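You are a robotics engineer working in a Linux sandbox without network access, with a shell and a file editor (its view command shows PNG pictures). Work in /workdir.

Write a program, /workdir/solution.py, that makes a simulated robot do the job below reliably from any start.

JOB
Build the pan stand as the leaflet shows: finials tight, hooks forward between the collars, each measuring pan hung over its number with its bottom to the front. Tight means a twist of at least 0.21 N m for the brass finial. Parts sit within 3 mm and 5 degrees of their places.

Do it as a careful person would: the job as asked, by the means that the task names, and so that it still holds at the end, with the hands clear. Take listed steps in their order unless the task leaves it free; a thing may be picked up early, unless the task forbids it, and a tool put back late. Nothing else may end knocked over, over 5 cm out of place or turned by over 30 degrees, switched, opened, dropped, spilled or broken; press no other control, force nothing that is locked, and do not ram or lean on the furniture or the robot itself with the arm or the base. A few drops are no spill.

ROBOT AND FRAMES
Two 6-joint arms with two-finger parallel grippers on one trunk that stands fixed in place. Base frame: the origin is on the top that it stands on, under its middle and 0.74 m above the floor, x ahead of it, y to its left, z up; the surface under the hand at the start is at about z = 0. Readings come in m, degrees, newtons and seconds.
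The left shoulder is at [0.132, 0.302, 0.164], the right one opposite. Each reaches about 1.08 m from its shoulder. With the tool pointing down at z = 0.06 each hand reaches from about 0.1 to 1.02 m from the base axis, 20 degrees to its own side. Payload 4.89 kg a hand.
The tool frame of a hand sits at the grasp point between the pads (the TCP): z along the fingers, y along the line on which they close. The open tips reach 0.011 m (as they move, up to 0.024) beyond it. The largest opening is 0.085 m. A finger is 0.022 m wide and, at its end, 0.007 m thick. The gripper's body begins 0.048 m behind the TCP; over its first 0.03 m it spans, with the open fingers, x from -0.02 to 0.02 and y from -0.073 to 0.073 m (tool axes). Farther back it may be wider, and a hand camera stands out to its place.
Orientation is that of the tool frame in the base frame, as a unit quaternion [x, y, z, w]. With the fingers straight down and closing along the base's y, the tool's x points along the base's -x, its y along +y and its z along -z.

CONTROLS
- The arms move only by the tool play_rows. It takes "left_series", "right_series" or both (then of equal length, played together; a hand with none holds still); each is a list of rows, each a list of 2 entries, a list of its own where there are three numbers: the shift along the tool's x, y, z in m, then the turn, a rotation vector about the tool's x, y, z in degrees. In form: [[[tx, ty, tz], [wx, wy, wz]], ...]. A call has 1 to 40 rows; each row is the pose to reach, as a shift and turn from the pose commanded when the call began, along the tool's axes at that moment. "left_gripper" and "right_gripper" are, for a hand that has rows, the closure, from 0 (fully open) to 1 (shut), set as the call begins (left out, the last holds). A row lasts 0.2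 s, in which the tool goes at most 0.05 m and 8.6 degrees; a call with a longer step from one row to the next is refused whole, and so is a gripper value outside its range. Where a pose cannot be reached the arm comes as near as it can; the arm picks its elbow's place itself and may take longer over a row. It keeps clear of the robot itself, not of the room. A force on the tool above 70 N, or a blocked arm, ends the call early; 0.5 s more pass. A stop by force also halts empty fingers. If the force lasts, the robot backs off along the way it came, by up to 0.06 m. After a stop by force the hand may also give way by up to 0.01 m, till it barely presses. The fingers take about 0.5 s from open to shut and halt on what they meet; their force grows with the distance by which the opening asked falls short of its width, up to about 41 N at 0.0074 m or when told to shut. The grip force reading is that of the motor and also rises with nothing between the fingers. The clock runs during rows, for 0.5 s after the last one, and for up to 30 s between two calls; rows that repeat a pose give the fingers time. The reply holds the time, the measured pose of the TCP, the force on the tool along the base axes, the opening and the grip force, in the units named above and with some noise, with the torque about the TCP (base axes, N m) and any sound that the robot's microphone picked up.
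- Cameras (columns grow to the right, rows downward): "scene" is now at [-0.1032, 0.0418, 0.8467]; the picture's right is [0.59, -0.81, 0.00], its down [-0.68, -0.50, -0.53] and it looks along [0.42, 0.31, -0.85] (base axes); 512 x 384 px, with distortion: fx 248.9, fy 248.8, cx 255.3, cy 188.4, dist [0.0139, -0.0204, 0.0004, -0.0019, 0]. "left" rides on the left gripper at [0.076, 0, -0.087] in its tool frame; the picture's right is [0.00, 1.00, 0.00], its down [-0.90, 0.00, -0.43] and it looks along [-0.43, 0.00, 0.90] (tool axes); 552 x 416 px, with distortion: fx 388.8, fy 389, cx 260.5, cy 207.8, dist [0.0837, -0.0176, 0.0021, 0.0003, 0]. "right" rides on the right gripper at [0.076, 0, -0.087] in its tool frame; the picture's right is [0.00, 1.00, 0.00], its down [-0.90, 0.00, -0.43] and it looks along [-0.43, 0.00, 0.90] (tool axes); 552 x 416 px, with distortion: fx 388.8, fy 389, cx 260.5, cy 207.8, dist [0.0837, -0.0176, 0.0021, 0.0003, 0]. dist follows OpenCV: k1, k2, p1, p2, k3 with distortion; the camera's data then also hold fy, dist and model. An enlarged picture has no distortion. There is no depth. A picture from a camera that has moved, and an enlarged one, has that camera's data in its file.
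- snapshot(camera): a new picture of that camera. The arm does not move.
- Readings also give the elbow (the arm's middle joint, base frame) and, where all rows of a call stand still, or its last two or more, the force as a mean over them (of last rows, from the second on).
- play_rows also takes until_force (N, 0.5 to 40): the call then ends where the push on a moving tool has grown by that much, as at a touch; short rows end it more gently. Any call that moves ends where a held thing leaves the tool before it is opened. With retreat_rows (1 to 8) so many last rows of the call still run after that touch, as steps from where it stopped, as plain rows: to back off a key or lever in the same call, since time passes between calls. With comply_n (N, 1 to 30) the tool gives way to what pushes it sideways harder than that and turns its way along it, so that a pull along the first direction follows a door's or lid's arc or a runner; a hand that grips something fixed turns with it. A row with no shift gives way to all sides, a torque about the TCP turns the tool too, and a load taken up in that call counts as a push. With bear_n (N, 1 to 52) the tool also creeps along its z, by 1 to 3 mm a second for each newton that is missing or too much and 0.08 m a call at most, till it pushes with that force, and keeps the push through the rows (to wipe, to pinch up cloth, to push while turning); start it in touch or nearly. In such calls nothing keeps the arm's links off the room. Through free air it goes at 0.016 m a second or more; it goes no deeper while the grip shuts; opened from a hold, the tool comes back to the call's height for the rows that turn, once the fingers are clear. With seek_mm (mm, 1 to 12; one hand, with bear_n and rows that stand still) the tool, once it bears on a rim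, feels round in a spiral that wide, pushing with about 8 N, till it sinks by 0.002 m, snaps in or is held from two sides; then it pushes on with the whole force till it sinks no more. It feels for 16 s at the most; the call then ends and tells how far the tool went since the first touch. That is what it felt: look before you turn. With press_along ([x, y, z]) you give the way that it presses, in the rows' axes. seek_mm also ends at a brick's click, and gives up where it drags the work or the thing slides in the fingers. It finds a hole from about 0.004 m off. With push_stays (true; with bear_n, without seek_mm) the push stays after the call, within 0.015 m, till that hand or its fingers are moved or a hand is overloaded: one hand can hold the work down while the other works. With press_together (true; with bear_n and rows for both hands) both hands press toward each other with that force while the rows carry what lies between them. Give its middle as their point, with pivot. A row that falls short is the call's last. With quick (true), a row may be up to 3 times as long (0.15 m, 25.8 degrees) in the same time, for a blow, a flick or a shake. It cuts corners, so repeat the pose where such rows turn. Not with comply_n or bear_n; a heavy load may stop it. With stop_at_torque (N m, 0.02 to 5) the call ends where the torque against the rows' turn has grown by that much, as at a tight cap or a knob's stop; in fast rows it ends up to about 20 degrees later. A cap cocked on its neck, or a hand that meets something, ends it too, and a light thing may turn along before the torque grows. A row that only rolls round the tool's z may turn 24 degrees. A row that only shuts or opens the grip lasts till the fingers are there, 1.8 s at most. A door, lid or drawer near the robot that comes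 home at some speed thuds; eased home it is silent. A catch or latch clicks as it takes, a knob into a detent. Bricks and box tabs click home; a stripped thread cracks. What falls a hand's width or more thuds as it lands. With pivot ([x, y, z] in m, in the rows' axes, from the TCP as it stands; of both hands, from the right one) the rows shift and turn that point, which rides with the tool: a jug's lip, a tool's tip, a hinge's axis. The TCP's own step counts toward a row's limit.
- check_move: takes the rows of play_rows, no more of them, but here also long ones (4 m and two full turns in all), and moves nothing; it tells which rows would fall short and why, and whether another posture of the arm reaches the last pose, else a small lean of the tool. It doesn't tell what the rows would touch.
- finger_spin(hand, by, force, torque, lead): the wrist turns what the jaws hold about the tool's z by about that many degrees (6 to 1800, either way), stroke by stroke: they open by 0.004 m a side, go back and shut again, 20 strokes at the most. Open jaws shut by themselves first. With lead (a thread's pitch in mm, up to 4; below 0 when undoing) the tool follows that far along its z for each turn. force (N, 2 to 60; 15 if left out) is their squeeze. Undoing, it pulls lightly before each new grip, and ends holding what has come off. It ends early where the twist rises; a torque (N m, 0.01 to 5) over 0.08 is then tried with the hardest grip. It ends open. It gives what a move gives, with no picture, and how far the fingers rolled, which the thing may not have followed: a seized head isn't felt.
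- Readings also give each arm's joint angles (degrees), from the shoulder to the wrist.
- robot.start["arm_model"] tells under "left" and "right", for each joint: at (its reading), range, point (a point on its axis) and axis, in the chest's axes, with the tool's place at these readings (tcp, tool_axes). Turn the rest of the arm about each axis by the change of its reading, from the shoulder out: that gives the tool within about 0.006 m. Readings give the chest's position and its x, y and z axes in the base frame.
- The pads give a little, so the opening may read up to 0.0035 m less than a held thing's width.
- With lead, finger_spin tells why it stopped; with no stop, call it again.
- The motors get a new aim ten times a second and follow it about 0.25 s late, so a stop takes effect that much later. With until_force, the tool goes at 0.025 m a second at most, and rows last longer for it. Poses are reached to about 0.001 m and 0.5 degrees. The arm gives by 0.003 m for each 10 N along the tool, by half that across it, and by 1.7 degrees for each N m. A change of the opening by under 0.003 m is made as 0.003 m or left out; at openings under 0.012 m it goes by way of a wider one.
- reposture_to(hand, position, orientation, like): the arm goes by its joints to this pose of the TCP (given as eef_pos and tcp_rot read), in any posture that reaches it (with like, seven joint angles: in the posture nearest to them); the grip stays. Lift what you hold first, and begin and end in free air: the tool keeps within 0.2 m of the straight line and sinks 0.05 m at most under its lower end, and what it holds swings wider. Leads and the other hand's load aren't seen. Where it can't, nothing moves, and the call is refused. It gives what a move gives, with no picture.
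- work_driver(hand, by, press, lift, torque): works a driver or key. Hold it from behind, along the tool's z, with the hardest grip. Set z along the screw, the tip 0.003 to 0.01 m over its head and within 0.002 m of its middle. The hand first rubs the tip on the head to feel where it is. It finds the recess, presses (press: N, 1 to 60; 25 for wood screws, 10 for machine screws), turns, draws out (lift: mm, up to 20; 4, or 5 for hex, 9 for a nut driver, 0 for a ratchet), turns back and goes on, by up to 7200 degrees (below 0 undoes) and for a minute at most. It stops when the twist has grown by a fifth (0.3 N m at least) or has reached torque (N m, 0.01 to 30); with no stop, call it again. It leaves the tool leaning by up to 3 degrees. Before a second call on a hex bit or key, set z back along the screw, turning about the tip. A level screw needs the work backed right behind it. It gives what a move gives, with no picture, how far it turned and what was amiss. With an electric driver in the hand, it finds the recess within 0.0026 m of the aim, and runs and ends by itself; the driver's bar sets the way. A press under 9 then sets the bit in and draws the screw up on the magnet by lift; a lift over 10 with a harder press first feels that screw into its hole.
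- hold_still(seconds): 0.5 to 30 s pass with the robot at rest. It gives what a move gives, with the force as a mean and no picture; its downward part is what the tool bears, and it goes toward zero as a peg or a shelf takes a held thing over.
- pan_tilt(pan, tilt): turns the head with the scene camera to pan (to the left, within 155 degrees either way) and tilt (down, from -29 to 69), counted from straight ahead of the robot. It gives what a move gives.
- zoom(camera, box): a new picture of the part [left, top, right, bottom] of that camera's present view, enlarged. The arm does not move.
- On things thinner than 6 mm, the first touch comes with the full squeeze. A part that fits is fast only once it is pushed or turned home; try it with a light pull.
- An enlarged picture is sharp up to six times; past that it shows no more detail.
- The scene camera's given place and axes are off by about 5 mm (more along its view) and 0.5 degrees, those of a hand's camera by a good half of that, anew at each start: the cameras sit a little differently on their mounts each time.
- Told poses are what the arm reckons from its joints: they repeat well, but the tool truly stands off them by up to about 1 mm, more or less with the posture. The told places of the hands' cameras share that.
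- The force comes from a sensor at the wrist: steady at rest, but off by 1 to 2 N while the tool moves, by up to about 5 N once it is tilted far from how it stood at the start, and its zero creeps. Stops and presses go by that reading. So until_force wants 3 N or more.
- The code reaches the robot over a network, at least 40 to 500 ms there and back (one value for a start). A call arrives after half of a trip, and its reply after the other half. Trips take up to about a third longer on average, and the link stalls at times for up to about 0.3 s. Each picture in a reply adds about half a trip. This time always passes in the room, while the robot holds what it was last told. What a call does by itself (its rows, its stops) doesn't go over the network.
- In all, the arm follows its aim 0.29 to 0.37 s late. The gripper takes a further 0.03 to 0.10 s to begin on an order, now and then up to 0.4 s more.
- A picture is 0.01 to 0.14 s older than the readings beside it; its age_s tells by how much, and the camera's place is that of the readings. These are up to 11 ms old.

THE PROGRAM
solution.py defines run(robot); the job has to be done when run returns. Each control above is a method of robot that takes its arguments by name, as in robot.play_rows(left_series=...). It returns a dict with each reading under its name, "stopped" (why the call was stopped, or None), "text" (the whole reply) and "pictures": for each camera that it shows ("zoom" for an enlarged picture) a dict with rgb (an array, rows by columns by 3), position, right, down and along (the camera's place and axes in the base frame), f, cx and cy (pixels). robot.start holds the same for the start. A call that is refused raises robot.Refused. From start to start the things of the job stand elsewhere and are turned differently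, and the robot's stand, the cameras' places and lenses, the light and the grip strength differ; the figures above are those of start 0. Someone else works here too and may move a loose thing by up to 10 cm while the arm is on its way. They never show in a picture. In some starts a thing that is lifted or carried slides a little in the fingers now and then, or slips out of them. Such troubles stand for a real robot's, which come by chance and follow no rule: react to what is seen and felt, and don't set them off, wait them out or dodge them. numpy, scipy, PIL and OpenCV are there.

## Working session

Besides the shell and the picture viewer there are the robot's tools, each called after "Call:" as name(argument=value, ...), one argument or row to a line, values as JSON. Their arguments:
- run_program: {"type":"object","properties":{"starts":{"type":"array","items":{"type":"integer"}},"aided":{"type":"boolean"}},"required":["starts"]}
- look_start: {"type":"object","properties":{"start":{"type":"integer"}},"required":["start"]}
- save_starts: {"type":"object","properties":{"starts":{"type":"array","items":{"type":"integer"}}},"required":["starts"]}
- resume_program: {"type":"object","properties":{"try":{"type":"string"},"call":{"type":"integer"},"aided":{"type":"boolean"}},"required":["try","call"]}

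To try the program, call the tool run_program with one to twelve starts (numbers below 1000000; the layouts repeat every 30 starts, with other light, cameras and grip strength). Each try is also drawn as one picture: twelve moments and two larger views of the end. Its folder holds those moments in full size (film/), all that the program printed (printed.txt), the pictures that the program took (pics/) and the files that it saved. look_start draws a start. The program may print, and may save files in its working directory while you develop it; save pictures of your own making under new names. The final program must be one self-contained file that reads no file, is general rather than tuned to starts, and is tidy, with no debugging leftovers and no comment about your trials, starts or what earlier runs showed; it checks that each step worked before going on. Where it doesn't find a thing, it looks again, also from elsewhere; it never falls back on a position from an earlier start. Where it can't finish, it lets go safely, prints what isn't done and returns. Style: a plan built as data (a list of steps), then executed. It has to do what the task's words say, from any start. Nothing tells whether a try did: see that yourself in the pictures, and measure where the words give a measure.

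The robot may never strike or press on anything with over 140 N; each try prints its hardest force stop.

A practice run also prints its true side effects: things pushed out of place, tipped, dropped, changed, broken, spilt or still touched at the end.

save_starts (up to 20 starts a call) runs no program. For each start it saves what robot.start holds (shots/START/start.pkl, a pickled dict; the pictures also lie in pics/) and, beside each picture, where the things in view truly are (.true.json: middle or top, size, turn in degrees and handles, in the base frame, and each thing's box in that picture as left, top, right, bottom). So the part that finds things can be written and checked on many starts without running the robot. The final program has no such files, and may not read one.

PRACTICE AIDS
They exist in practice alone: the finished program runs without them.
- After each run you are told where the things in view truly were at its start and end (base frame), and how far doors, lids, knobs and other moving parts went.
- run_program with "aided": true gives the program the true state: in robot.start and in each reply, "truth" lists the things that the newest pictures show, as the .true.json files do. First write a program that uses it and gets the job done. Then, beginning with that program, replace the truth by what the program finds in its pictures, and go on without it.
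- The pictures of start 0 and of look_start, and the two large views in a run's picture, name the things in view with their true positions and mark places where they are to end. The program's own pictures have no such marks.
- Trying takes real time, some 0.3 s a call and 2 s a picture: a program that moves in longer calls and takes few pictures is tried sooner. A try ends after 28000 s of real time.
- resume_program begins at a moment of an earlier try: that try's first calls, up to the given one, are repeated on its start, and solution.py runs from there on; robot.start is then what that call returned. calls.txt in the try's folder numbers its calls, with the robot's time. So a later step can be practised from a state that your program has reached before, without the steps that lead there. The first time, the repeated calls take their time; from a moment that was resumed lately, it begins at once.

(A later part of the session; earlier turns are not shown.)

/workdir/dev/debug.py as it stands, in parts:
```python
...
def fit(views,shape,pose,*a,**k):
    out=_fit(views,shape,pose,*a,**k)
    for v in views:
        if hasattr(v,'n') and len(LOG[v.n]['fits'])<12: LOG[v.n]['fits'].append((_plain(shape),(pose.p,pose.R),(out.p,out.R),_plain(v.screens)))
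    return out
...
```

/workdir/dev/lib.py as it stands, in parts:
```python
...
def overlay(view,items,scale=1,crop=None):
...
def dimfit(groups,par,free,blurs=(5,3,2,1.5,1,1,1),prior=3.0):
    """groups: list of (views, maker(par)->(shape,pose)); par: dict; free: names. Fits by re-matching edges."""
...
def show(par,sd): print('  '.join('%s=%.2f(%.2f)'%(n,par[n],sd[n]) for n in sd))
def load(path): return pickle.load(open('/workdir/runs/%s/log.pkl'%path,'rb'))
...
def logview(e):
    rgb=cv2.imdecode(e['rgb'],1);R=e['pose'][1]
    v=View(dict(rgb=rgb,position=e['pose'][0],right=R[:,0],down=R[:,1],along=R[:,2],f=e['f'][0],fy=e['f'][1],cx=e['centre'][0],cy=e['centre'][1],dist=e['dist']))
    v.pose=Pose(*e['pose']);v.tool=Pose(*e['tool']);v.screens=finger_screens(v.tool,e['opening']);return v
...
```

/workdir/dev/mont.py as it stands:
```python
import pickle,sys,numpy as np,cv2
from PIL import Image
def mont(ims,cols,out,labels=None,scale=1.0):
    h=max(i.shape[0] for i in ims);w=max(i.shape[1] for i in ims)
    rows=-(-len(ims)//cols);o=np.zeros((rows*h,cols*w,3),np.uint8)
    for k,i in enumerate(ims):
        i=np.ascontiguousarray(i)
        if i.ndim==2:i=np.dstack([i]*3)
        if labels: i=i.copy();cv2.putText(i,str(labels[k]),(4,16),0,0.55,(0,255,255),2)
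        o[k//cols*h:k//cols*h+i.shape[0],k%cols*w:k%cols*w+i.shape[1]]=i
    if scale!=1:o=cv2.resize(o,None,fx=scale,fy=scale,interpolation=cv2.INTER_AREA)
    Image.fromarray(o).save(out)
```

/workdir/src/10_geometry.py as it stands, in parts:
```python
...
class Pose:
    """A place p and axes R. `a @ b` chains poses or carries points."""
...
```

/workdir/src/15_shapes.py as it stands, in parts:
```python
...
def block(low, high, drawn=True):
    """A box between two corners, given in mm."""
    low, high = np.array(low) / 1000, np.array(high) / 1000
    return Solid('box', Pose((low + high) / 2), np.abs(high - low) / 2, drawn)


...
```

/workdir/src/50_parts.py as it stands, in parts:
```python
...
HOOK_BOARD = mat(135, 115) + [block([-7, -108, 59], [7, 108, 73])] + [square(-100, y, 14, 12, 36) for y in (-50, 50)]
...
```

```bash
cd /workdir; grep -A26 -m1 "move left post" runs/039_start150/notes.txt | cut -c1-200 | grep -v study; grep -A22 -m1 "move left rail" runs/039_start155/notes.txt | cut -c1-160 | grep -v study;  grep -h "^   rail" runs/039*/notes.txt | cut -c1-150
```

```text
   move left post 1 [346.1 211.2  18.8] mm [137.75 -89.52 -48.53] deg tool [344.5 107.2  38.2] mm [ 89.21  -0.   179.64] deg to [ 484.5 -181.1    8. ] mm [-30. -90.   0.] deg tool [ 394.4 -129.    26.
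   #101 play_rows | stopped in row 7 (left hand): touch
   move left post 1 [346.4 210.8  18.3] mm [ 37.8  -89.18  51.36] deg tool [345.2 103.8  43. ] mm [  89.16   -0.   -179.36] deg to [ 484.5 -181.1    8. ] mm [-30. -90.   0.] deg tool [ 391.7 -127.5   
   #113 play_rows | stopped in row 6 (left hand): touch
   move left post 1 [346.1 211.   17.5] mm [ 51.49 -89.33  37.76] deg tool [344.5  76.   40. ] mm [  89.24   -0.   -179.59] deg to [554.5 -72.    8. ] mm [ 30. -90.   0.] deg tool [ 437.4 -139.6   29.
   #125 play_rows | stopped in row 6 (left hand): touch
   move left post 1 [346.3 211.2  19.1] mm [ 28.55 -88.84  60.64] deg tool [345.3 110.2  43.9] mm [  89.18   -0.   -178.99] deg to [ 484.5 -181.1    8. ] mm [-30. -90.   0.] deg tool [ 396.8 -130.5   
   #137 play_rows | stopped in row 8 (left hand): touch
   #145 play_rows | stopped in row 8 (left hand): touch
   short 0.0025403785103249865 [-1.6  0.  -0.6]
   refit post 1 [47] 0.76  [0.  0.2 2. ] mm [-0.09  0.36  0.07] deg
   refit post 1 [48] 0.74  [ 0.  -0.2 -0.5] mm [ 0.23 -0.26 -0.13] deg
   refit post 1 [47, 48] 0.73  [ 0.   0.1 -0. ] mm [0.11 0.01 0.03] deg
   inspect 52 [0.68 0.68 0.48 0.32 0.27 0.29 0.68] [-1.1  0.2 -1.6] mm [-0.02  0.33  0.07] deg
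   #164 play_rows | stopped in row 15 (left hand): touch
   refit post 1 [53] 0.63  [-1.4  0.2  0. ] mm [-0.36  0.52 -0.09] deg
== 9 foot #167 t=498
== 10 looking round #167 t=498
== 11 post 2 #183 t=528
   refit post 2 [60] 0.83  [ 0.9 -0.6  0. ] mm [-0.39 -0.01 -0.06] deg
   refit post 2 [61] 0.55  [-0.  -0.3 -0. ] mm [ 0.21  0.01 -0.09] deg
   refit post 2 [60, 61] 0.60  [ 0. -0. -0.] mm [-0.12 -0.01 -0.  ] deg
   inspect 65 [0.72 0.71 0.7  0.37 0.25 0.23 0.72] [-1.4  0.6 -2.7] mm [-0.08  0.42  0.2 ] deg
   refit post 2 [66] 0.77  [ 0.6 -0.1  0. ] mm [ 1.46 -0.1   0.12] deg
   move left rail [418.4 450.9   7.9] mm [-177.74  -89.7   178.07] deg tool [418.3 450.9  26.6] mm [ -89.68    0.   -179.7 ] deg to [470.3 419.7  25. ] mm [  0.
   #55 play_rows | stopped in row 8 (left hand): touch
   move left rail [418.6 450.8   8.1] mm [  5.71 -89.17  -5.36] deg tool [419.3 385.8  27. ] mm [-89.65   0.   179.17] deg to [470.3 419.7  25. ] mm [  0.04 -90
   #68 play_rows | stopped in row 8 (left hand): touch
   move left rail [418.4 450.7   7.6] mm [ 136.78  -89.72 -136.43] deg tool [418.3 450.7  26.4] mm [ 90.35  -0.   179.8 ] deg to [470.3 419.7  25. ] mm [  0.04 
   #81 play_rows | stopped in row 7 (left hand): touch
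   move left rail [418.5 451.    8. ] mm [  9.44 -89.5   -9.05] deg tool [419.1 386.   26.9] mm [  90.38   -0.   -179.51] deg to [470.3 419.7  25. ] mm [  0.04 
   #93 play_rows | stopped in row 8 (left hand): touch
clearing the site: the rail is not on its board
== 5 clearing the site #102 t=290
   rail 0.62 [418.8 451.    8.9] mm [0.31 0.06 0.21] deg [0.05648891560484995, 0.6328063289917132]
   move left rail [418.8 451.    8.9] mm [-72.54 -89.78  72.85] deg tool [418.8 451.   32.7] mm [-89.69   0.   179.94] deg to [470.3 419.7  25. ] mm [  0.04 -90
   #137 play_rows | stopped in row 9 (left hand): touch
   short -0.0004892385020764563 [ 0.5  0.9 -1.6]
   foot [285.7 416.7   0. ] mm [4.34 0.   0.  ] deg site [345.7 416.7   0. ] mm [4.34 0.   0.  ] deg wall -0.23999999999999982 mount [ 0.3 -0.1  5.2] mm [ 0.1  
== 6 foot #139 t=368
   refit foot [54] 0.83  [0.6 0.6 0. ] mm [-0.25  0.    0.  ] deg
   refit foot [55] 0.81  [0.3 0.2 0. ] mm [0.04 0.   0.  ] deg
   refit foot [54, 55] 0.79  [-0.2 -0.1  0. ] mm [0.05 0.   0.  ] deg
   rail 0.28 [488.  449.2  27.4] mm [-1.99 -0.08  0.05] deg [0.03574077698040166, 0.04994232528945331]
   rail 0.56 [474.7 424.3  25.4] mm [-3.97  0.12  0.01] deg [0.6580703278160516, 0.0860702289310786]
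   rail 0.6 [463.7 393.1  25.1] mm [-14.44  -0.31  -0.76] deg [0.5351759956584864, 0.06433016852204028]
   rail 0.58 [479.6 424.8  24.6] mm [-0.3  -0.06  0.11] deg [0.7473235820336175, 0.09424301239981525]
   rail 0.29 [470.5 500.1  24.2] mm [-0.    0.16  0.12] deg [0.06656160777268966, 0.043952076905581956]
   rail 0.37 [470.3 593.4  23.7] mm [ 0.09 -0.03  0.15] deg [0.04038068077209829, 0.05580272511892126]
   rail 0.59 [470.7 521.4  24.9] mm [-0.03  0.15  0.19] deg [0.8199087886351712, 0.08130998113882316]
   rail 0.52 [478.6 488.3  23.3] mm [-25.34   0.07  -3.74] deg [0.7638808003687773, 0.06748156491759048]
   rail 0.51 [463.3 518.8  24.3] mm [3.18 0.17 0.12] deg [0.7747237457053725, 0.07917499026286651]
   rail 0.56 [446.6 485.1  25.4] mm [-12.64   0.34   1.94] deg [0.7312064808089286, 0.10010857613208021]
   rail 0.57 [461.  419.   24.9] mm [-2.64 -0.05  0.06] deg [0.7791029383093979, 0.09880672084577567]
   rail 0.63 [418.4 450.9   7.9] mm [ 0.32 -0.3   0.01] deg [0.0637014113344648, 0.6110438930394074]
   rail 0.62 [418.8 451.    8.9] mm [0.31 0.06 0.21] deg [0.05648891560484995, 0.6328063289917132]
   rail 0.61 [471.4 420.2  23.6] mm [ 0.03 -0.39 -0.01] deg [0.054158137916059855, 0.5039753047940718]
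   rail 0.36 [436.2 423.2  18.4] mm [-12.56   0.29   3.82] deg [0.05121857965197161, 0.06594017390709522]
   rail 0.65 [474.2 471.2  23.8] mm [0.68 0.19 0.13] deg [0.7631067596639234, 0.09508732135856397]
   rail 0.29 [423.  447.6  24.3] mm [-6.12  0.27 -0.12] deg [0.05525544223449637, 0.06058273664559901]
   rail 0.55 [425.2 468.3  24.3] mm [-6.19  0.34 -0.05] deg [0.8311161731985599, 0.08733291689643387]
   rail 0.62 [444.2 446.3  26.4] mm [14.42  1.15  0.1 ] deg [0.8203136780717623, 0.07784782746849331]
   rail 0.64 [443.9 418.1  24. ] mm [-1.22  0.27  0.01] deg [0.7451187440173568, 0.07612425957592202]
   rail 0.3 [485.2 471.   26.6] mm [-9.75 -0.14  0.12] deg [0.0356986187098564, 0.04491737045163108]
   rail 0.63 [500.6 476.6  24.5] mm [-6.63 -0.23 -0.  ] deg [0.8297570026369668, 0.08380557219480668]
   rail 0.61 [435.5 484.9  21.7] mm [ 7.16  0.29 -1.3 ] deg [0.7178250771841775, 0.0843337274680412]
   rail 0.62 [471.  418.8  23.4] mm [-0.06  0.14 -0.01] deg [0.5495943705808842, 0.08257461005805411]
   rail 0.62 [453.6 573.3  18.8] mm [-24.19   1.87  -4.34] deg [0.5204473859416191, 0.07562614211970575]
   rail 0.57 [420.8 568.4  25.1] mm [-0.55  0.06 -0.06] deg [0.7958630208952348, 0.07527423317824365]
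```

```bash
cd /workdir; for s in 150 152 156 157 159 151; do grep -h "spot rail \|refit rail \[0\|refit rail \[1," runs/039_start$s/notes.txt | head -3 | cut -c1-150; done; grep -A8 "SLIP finial 2" runs/039_start153/notes.txt | cut -c1-200; cd dev; cat show.py; python3 show.py 039_start153 3 99 103 104 105 106 107
```

```text
   spot rail [0, 1, 2, 3] [] FAILED
   spot rail [4] [0.45] [485.2 450.1  16.5] mm [-2.27  2.12  1.11] deg
   spot rail board [0, 1, 2, 3] [0.68 0.47 0.32] [473.6 427.2   1.1] mm [-4.18  0.01  0.22] deg
   spot rail [0, 1, 2, 3] [] FAILED
   spot rail [4] [0.43] [467.3 501.   15.7] mm [0.11 4.75 0.85] deg
   spot rail board [0, 1, 2, 3] [0.72 0.27 0.25] [470.1 523.    2.5] mm [ 0.25 -0.13  0.1 ] deg
   spot rail [0, 1, 2, 3] [0.4] [437.9 426.4  16.7] mm [-12.34   0.13   2.8 ] deg
   spot rail board [0, 1, 2, 3] [0.74 0.49 0.38] [475.9 474.8  -2. ] mm [ 0.87 -0.03 -0.07] deg
   refit rail [0, 1, 2, 3] 0.42  [-1.5 -3.7  2.9] mm [-0.03  3.    0.8 ] deg
   spot rail [0, 1, 2, 3] [] FAILED
   spot rail [4] [0.43 0.33] [425.9 446.3  11.1] mm [-5.8   1.29 -0.01] deg
   spot rail board [0, 1, 2, 3] [0.59 0.41 0.28] [430.6 467.9   0.6] mm [-5.75 -0.05 -0.03] deg
   spot rail [0, 1, 2, 3] [] FAILED
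   spot rail [4] [0.43] [484.1 471.9  16.7] mm [-9.72  2.64 -0.27] deg
   spot rail board [0, 1, 2, 3] [0.68 0.53 0.36] [500.3 477.3   0.6] mm [-6.92 -0.08 -0.04] deg
   spot rail [0, 1, 2, 3] [] FAILED
   spot rail [4] [0.56 0.43 0.41] [465.5 387.4  16.1] mm [-14.33   1.23  -2.53] deg
   spot rail board [0, 1, 2, 3] [0.66 0.48 0.33] [482.6 422.6   0.5] mm [-0.02 -0.13  0.11] deg
   SLIP finial 2 hand [497.5 198.7  90.3] mm [-179.43   -0.12 -179.89] deg part [497.4 198.6  64.1] mm [ 0.57  0.12 -0.11] deg from [493.4 118.3  12. ] mm [0. 0. 0.] deg
== 16 finial 2 #284 t=700
   refit post 2 [97, 98] 0.64  [ 0. -0.  0.] mm [-0.16 -0.84  0.07] deg
   change [0.4955 0.1418 0.02  ] 55.9
   change [0.4027 0.5885 0.02  ] 0.1
   change [0.4333 0.1433 0.02  ] 0.1
   change [0.4644 0.0411 0.02  ] 0.1
   changes 99 TRUE(496 141 27 t0)
   study finial 2 [495. 142.  20.] [105, 106, 107] 0.08 [493.3 116.   11.8] mm [ 0.    0.1  -0.04] deg up [-0. -0.  1.] mid [493. 116.  28.] TRUE(474 206 27 t0)
from lib import *
# usage: show.py start n n n...  (r suffix: raw; f: film frame)
L=load(rundir(sys.argv[1]));ims=[];lab=[]
for a in sys.argv[2:]:
    n=int(a.rstrip('r'));e=L[n];v=logview(e);im=v.rgb
    if not a.endswith('r'):
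        for sh,p0,p1,scr in e['fits'][-2:]:
            v.screens=unplain(scr);v.rgb=im;im=overlay(v,[(unplain(sh),Pose(*p1))])
    ims.append(im);lab.append('%s %s'%(a,e['step']))
mont(ims,min(3,len(ims)),'/workdir/pics/a.png',lab)
```

View /workdir/pics/a.png

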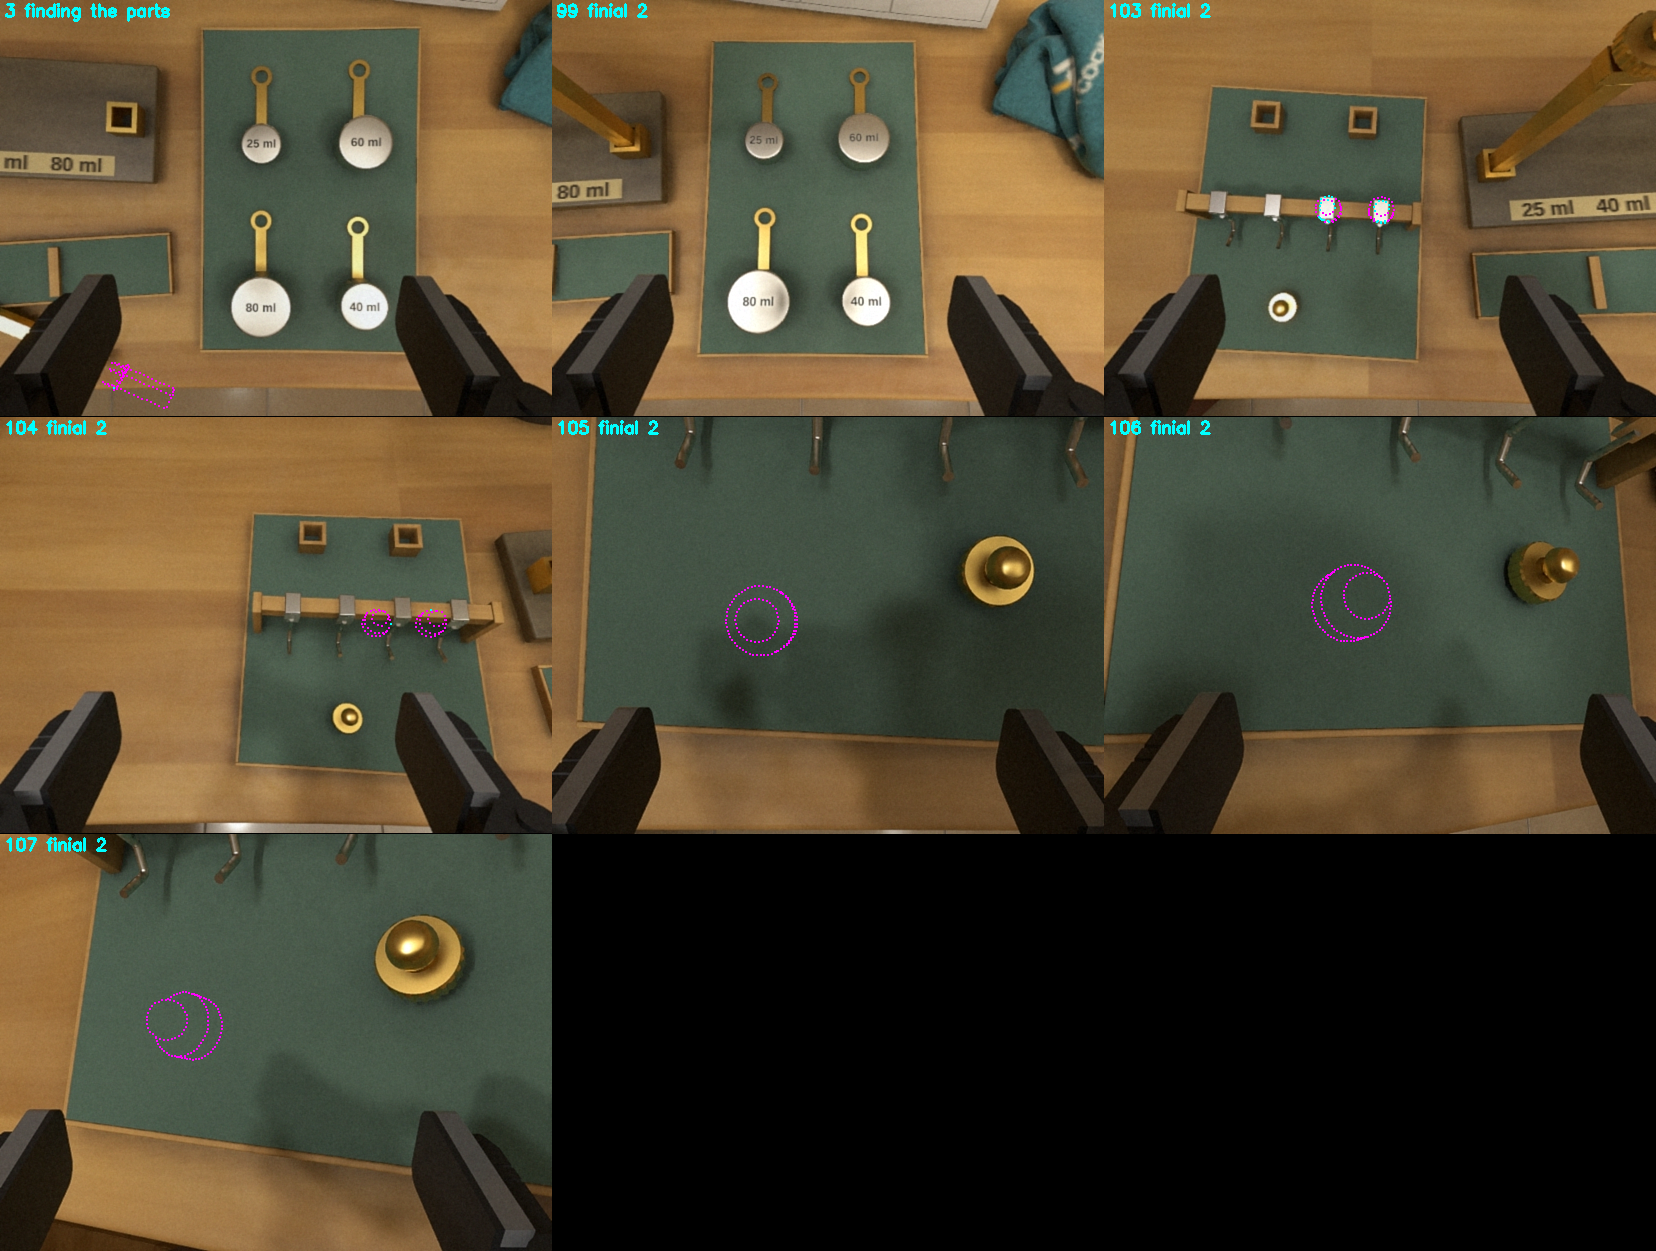

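```bash
cd /workdir/dev; cat > v83.py <<'EOF'
from lib import *
groups=[];ims=[]
for run,ns in (('039_start153',(103,104,106)),('039_start158',(127,128,129,131,132,133)),('039_start155',(177,178,179,180,181,182))):
    L=load(run);V=[logview(L[n]) for n in ns];P=Pose(*L[ns[0]]['parts']['hook board'])
    if run.endswith('158'): V=V[:3]
    P=fit(V,HOOK_BOARD,P,(2,2,0,0,0,0.5))
    def maker(p,P=P): return HOOK_BOARD[2:3]+[block([-p['a'],s*p['y0'],12],[p['a'],s*p['y1'],p['h']]) for s in(-1,1)],P
    groups.append((V,maker))
par,sd=dimfit(groups,dict(a=12,y0=107,y1=115,h=73),['a','y0','y1','h'],blurs=(6,4,3,2,1.5,1,1));show(par,sd)
ims=[overlay(v,[m(par)]) for V,m in groups for v in V]
mont([ims[k] for k in (0,1,3,4,5,10)],3,'/workdir/pics/a.png')
EOF
python3 v83.py
```

```text
a=9.29(0.04)  y0=107.57(0.06)  y1=115.12(0.05)  h=72.60(0.19)
```

View /workdir/pics/a.png

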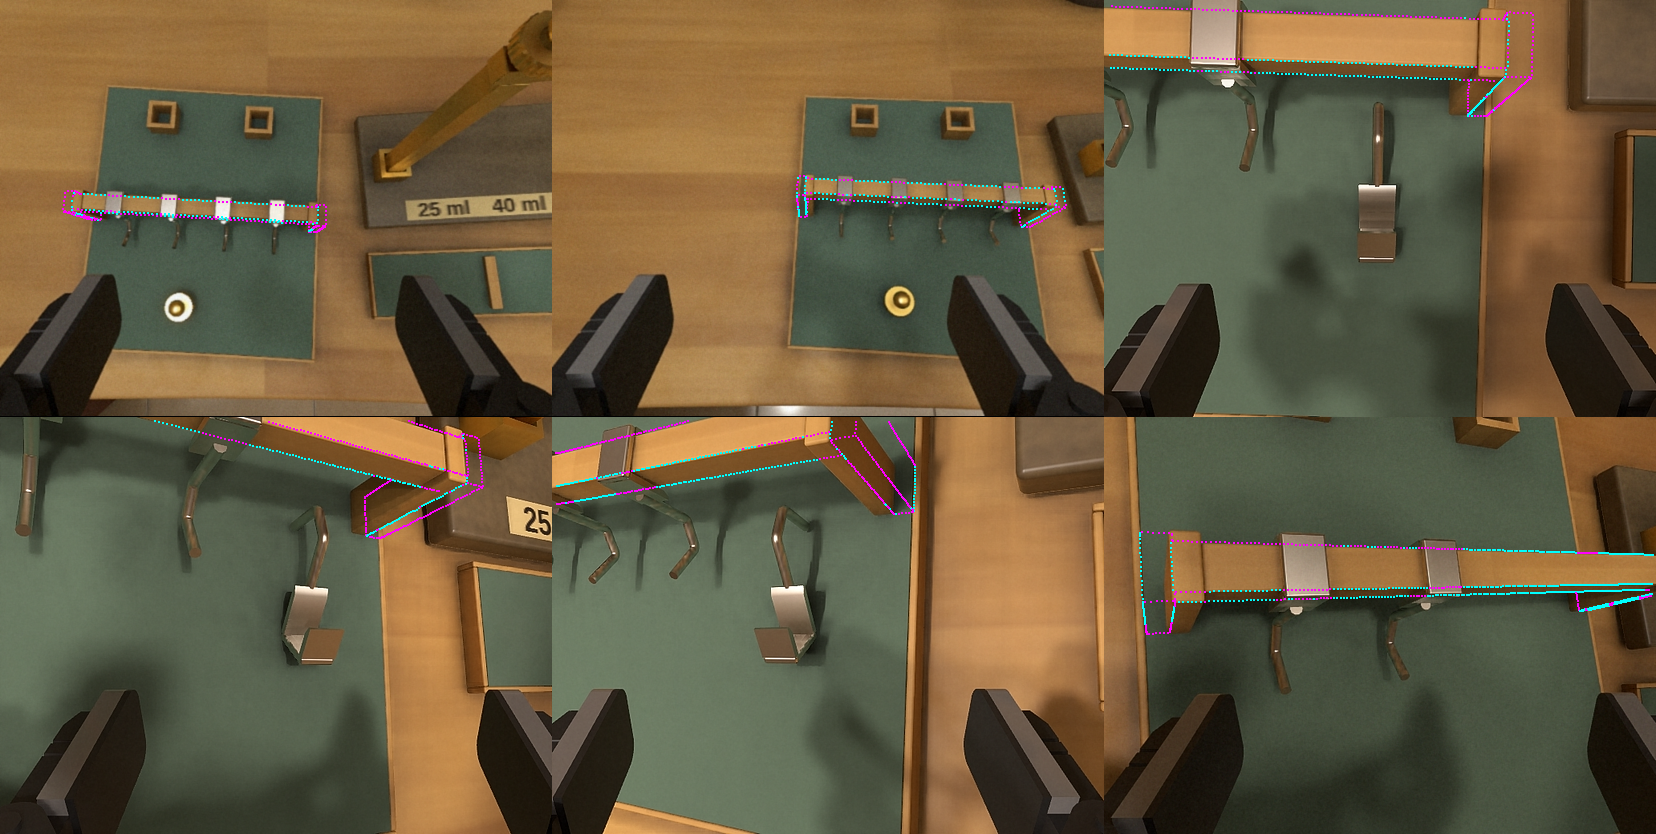

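```bash
cd /workdir; wc -l src/*; cat src/10_geometry* src/15_shapes*
```

```text
   105 src/10_geometry.py
   117 src/15_shapes.py
   108 src/20_kinematics.py
   164 src/30_motion.py
   226 src/40_vision.py
   132 src/50_parts.py
   197 src/60_bench.py
   126 src/65_finding.py
   354 src/70_handling.py
   383 src/80_job.py
  1912 total
import functools
import itertools

import cv2
import numpy as np
from scipy.spatial.transform import Rotation

X, Y, Z = np.eye(3)


class Trouble(Exception):
    """A step did not work out."""


class Slipped(Trouble):
    """What the hand held has left it."""


# ---------------------------------------------------------------- geometry

def unit(v):
    v = np.asarray(v, float)
    return v / np.linalg.norm(v, axis=-1, keepdims=True)


def turn(axis, degrees):
    return Rotation.from_rotvec(np.asarray(axis, float) * degrees, degrees=True).as_matrix()


def onto(a, b):
    """The least turn that brings one direction onto another."""
    return Rotation.align_vectors([b], [a])[0].as_matrix()


def angle(a, b):
    return float(np.degrees(np.arccos(np.clip(unit(a) @ unit(b), -1, 1))))


def wrap(degrees, period=360):
    return (degrees + period / 2) % period - period / 2


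class Pose:
    """A place p and axes R. `a @ b` chains poses or carries points."""

    def __init__(self, p=(0, 0, 0), R=None):
        self.p = np.array(p, float)
        self.R = np.eye(3) if R is None else np.array(R, float)

    def __matmul__(self, other):
        if isinstance(other, Pose):
            return Pose(self @ other.p, self.R @ other.R)
        return np.asarray(other, float) @ self.R.T + self.p

    def inv(self):
        return Pose(-self.p @ self.R, self.R.T)

    def shifted(self, by):
        return Pose(self.p + by, self.R)

    def turned(self, axis, degrees, about=None):
        about = self.p if about is None else about
        R = turn(axis, degrees)
        return Pose(about + R @ (self.p - about), R @ self.R)

    def nudged(self, by):
        """Shifted by by[:3] (mm) and turned by by[3:] (degrees), both in its own axes."""
        return self @ Pose(np.asarray(by[:3]) / 1000, turn(by[3:], 1))

    def toward(self, other, share):
        step = Rotation.from_matrix(self.R.T @ other.R).as_rotvec(degrees=True)
        return Pose(self.p + share * (other.p - self.p), self.R @ turn(step, share))

    def levelled(self, z=0.0):
        return flat([*self.p[:2], z], self.yaw)

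    def gap(self, other):
        """Distance (m) and turn (degrees) to another pose."""
        return (float(np.linalg.norm(other.p - self.p)),
                float(np.degrees(Rotation.from_matrix(self.R.T @ other.R).magnitude())))

    @property
    def yaw(self):
        """The heading, read from the y axis so that a roll about it does not matter."""
        return float(np.degrees(np.arctan2(-self.R[0, 1], self.R[1, 1])))

    def __repr__(self):
        turns = Rotation.from_matrix(self.R).as_euler('ZYX', degrees=True)
        return '%s mm %s deg' % (np.round(self.p * 1000, 1), np.round(turns, 2))


def flat(p, yaw=0.0):
    return Pose(p, turn(Z, yaw))


def down(yaw=0.0, tilt=0.0):
    """Tool axes with the fingers down. At yaw 0 they close along y and the camera is on the
    robot's side; a positive tilt leans the wrist away from the camera's side."""
    return turn(Z, yaw) @ np.diag([-1.0, 1.0, -1.0]) @ turn(Y, tilt)


def balls(a, b, radius):
    """A rod from a to b as rows of x, y, z, radius."""
    count = int(np.linalg.norm(np.subtract(b, a)) / (0.7 * radius)) + 2
    return np.c_[np.linspace(a, b, count), np.full(count, radius)]


# ---------------------------------------------------------------- shapes and their edges

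def stroke(corners, step):
    """Points along a run of corners, each with the run's direction there."""
    rows = []
    for a, b in zip(corners, corners[1:]):
        a, b = np.asarray(a, float), np.asarray(b, float)
        count = int(np.clip(np.linalg.norm(b - a) / step, 1, 200))
        rows.append(np.c_[a + np.outer((np.arange(count) + 0.5) / count, b - a), np.tile(unit(b - a), (count, 1))])
    return np.vstack(rows)


def hoop(centre, radius, step, u=X, v=Y):
    a = np.linspace(0, 2 * np.pi, int(np.clip(2 * np.pi * radius / step, 8, 90)), endpoint=False)[:, None]
    return np.c_[centre + radius * (np.cos(a) * u + np.sin(a) * v), np.cos(a) * v - np.sin(a) * u]


def slab_span(start, way, half):
    """From where to where rays run between the planes at -half and +half."""
    way = np.where(np.abs(way) < 1e-12, 1e-12, way)
    a, b = (-half - start) / way, (half - start) / way
    return np.minimum(a, b), np.maximum(a, b)


def round_span(start, way, radius):
    """From where to where rays run within a radius of the origin."""
    aa = np.maximum((way ** 2).sum(1), 1e-18)
    middle = -(start * way).sum(1) / aa
    inside = radius ** 2 - ((start + middle[:, None] * way) ** 2).sum(1)
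    half = np.where(inside > 0, np.sqrt(np.abs(inside) / aa), -1)
    return middle - half, middle + half


class Solid:
    """A box, rod (round its z) or ball in a part's frame. Flat ones are marks that hide nothing."""

    def __init__(self, kind, pose, half, drawn=True):
        self.kind, self.pose, self.half, self.drawn = kind, pose, np.array(half, float), drawn

    def edges(self, eye, step):
        (a, b, h), eye = self.half, self.pose.inv() @ eye
        levels = {-h, h}
        if self.kind == 'box':
            corners = [(a, b), (-a, b), (-a, -b), (a, -b), (a, b)]
            rows = [stroke([(*c, z) for c in corners], step) for z in levels]
            rows += [stroke([(*c, -h), (*c, h)], step) for c in corners[:4] if h]
        elif self.kind == 'rod':
            rows = [hoop(z * Z, a, step) for z in levels if 2 * a > min(step * 3, h)]
            far = np.hypot(*eye[:2])
            if not h and abs(eye[2]) < 0.35 * far:
                rows = []
            if h and far > a:
                for side in (-1, 1):
                    rim = turn(Z, side * np.degrees(np.arccos(a / far))) @ [*eye[:2] * a / far, 0]
                    rows.append(stroke([rim - h * Z, rim + h * Z], step))
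        else:
            share = a / np.linalg.norm(eye)
            u = unit(np.cross(eye, [0.6, 0.8, 0.01]))
            rows = [hoop(eye * share ** 2, a * np.sqrt(1 - share ** 2), step, u, np.cross(unit(eye), u))]
        rows = np.vstack(rows + [np.zeros((0, 6))])
        return np.c_[self.pose @ rows[:, :3], rows[:, 3:] @ self.pose.R.T]

    def hides(self, points, eye):
        half = self.half - 0.00005
        if half[2] <= 0:
            return np.zeros(len(points), bool)
        start = self.pose.inv() @ points
        way = self.pose.inv() @ eye - start
        near, far = slab_span(start, way, half)
        if self.kind != 'box':
            count = 2 if self.kind == 'rod' else 3
            near[:, 0], far[:, 0] = near[:, 1], far[:, 1] = round_span(start[:, :count], way[:, :count], half[0])
        return np.maximum(near.max(1), 0) < np.minimum(far.min(1), 1)

    def distance(self, points):
        local = np.abs((points - self.pose.p) @ self.pose.R)
        out = local - self.half
        if self.kind == 'ball':
            return np.linalg.norm(local, axis=-1) - self.half[0]
        if self.kind == 'rod':
            out = np.stack([np.hypot(local[..., 0], local[..., 1]) - self.half[0], out[..., 2]], -1)
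        return np.linalg.norm(np.maximum(out, 0), axis=-1) + np.minimum(out.max(-1), 0)

    def bulk(self):
        """Balls that roughly fill the solid."""
        k = self.half.argmax()
        radius = np.delete(self.half, k).max()
        end = np.eye(3)[k] * (self.half[k] - 0.7 * radius) * (self.half[k] > radius)
        return balls(self.pose @ -end, self.pose @ end, 1.2 * radius)

    def placed(self, pose):
        return Solid(self.kind, pose @ self.pose, self.half, self.drawn)


def block(low, high, drawn=True):
    """A box between two corners, given in mm."""
    low, high = np.array(low) / 1000, np.array(high) / 1000
    return Solid('box', Pose((low + high) / 2), np.abs(high - low) / 2, drawn)


def rod(a, b, radius, axis=Z, drawn=True):
    """A round bar from a to b in mm, or a circle about an axis if they are the same."""
    a, b = np.array(a) / 1000, np.array(b) / 1000
    length = np.linalg.norm(b - a)
    return Solid('rod', Pose((a + b) / 2, onto(Z, b - a if length else axis)), [radius / 1000, radius / 1000, length / 2], drawn)


def ball(centre, radius):
    return Solid('ball', Pose(np.array(centre) / 1000), [radius / 1000] * 3)


def outline(shape, eye, step):
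    """The edge points of a shape that an eye in its frame sees: place, direction, number of the solid."""
    rows = np.vstack([np.insert(solid.edges(eye, step), 6, k, axis=1) for k, solid in enumerate(shape) if solid.drawn])
    return rows[~np.any([solid.hides(rows[:, :3], eye) for solid in shape], axis=0)]
```

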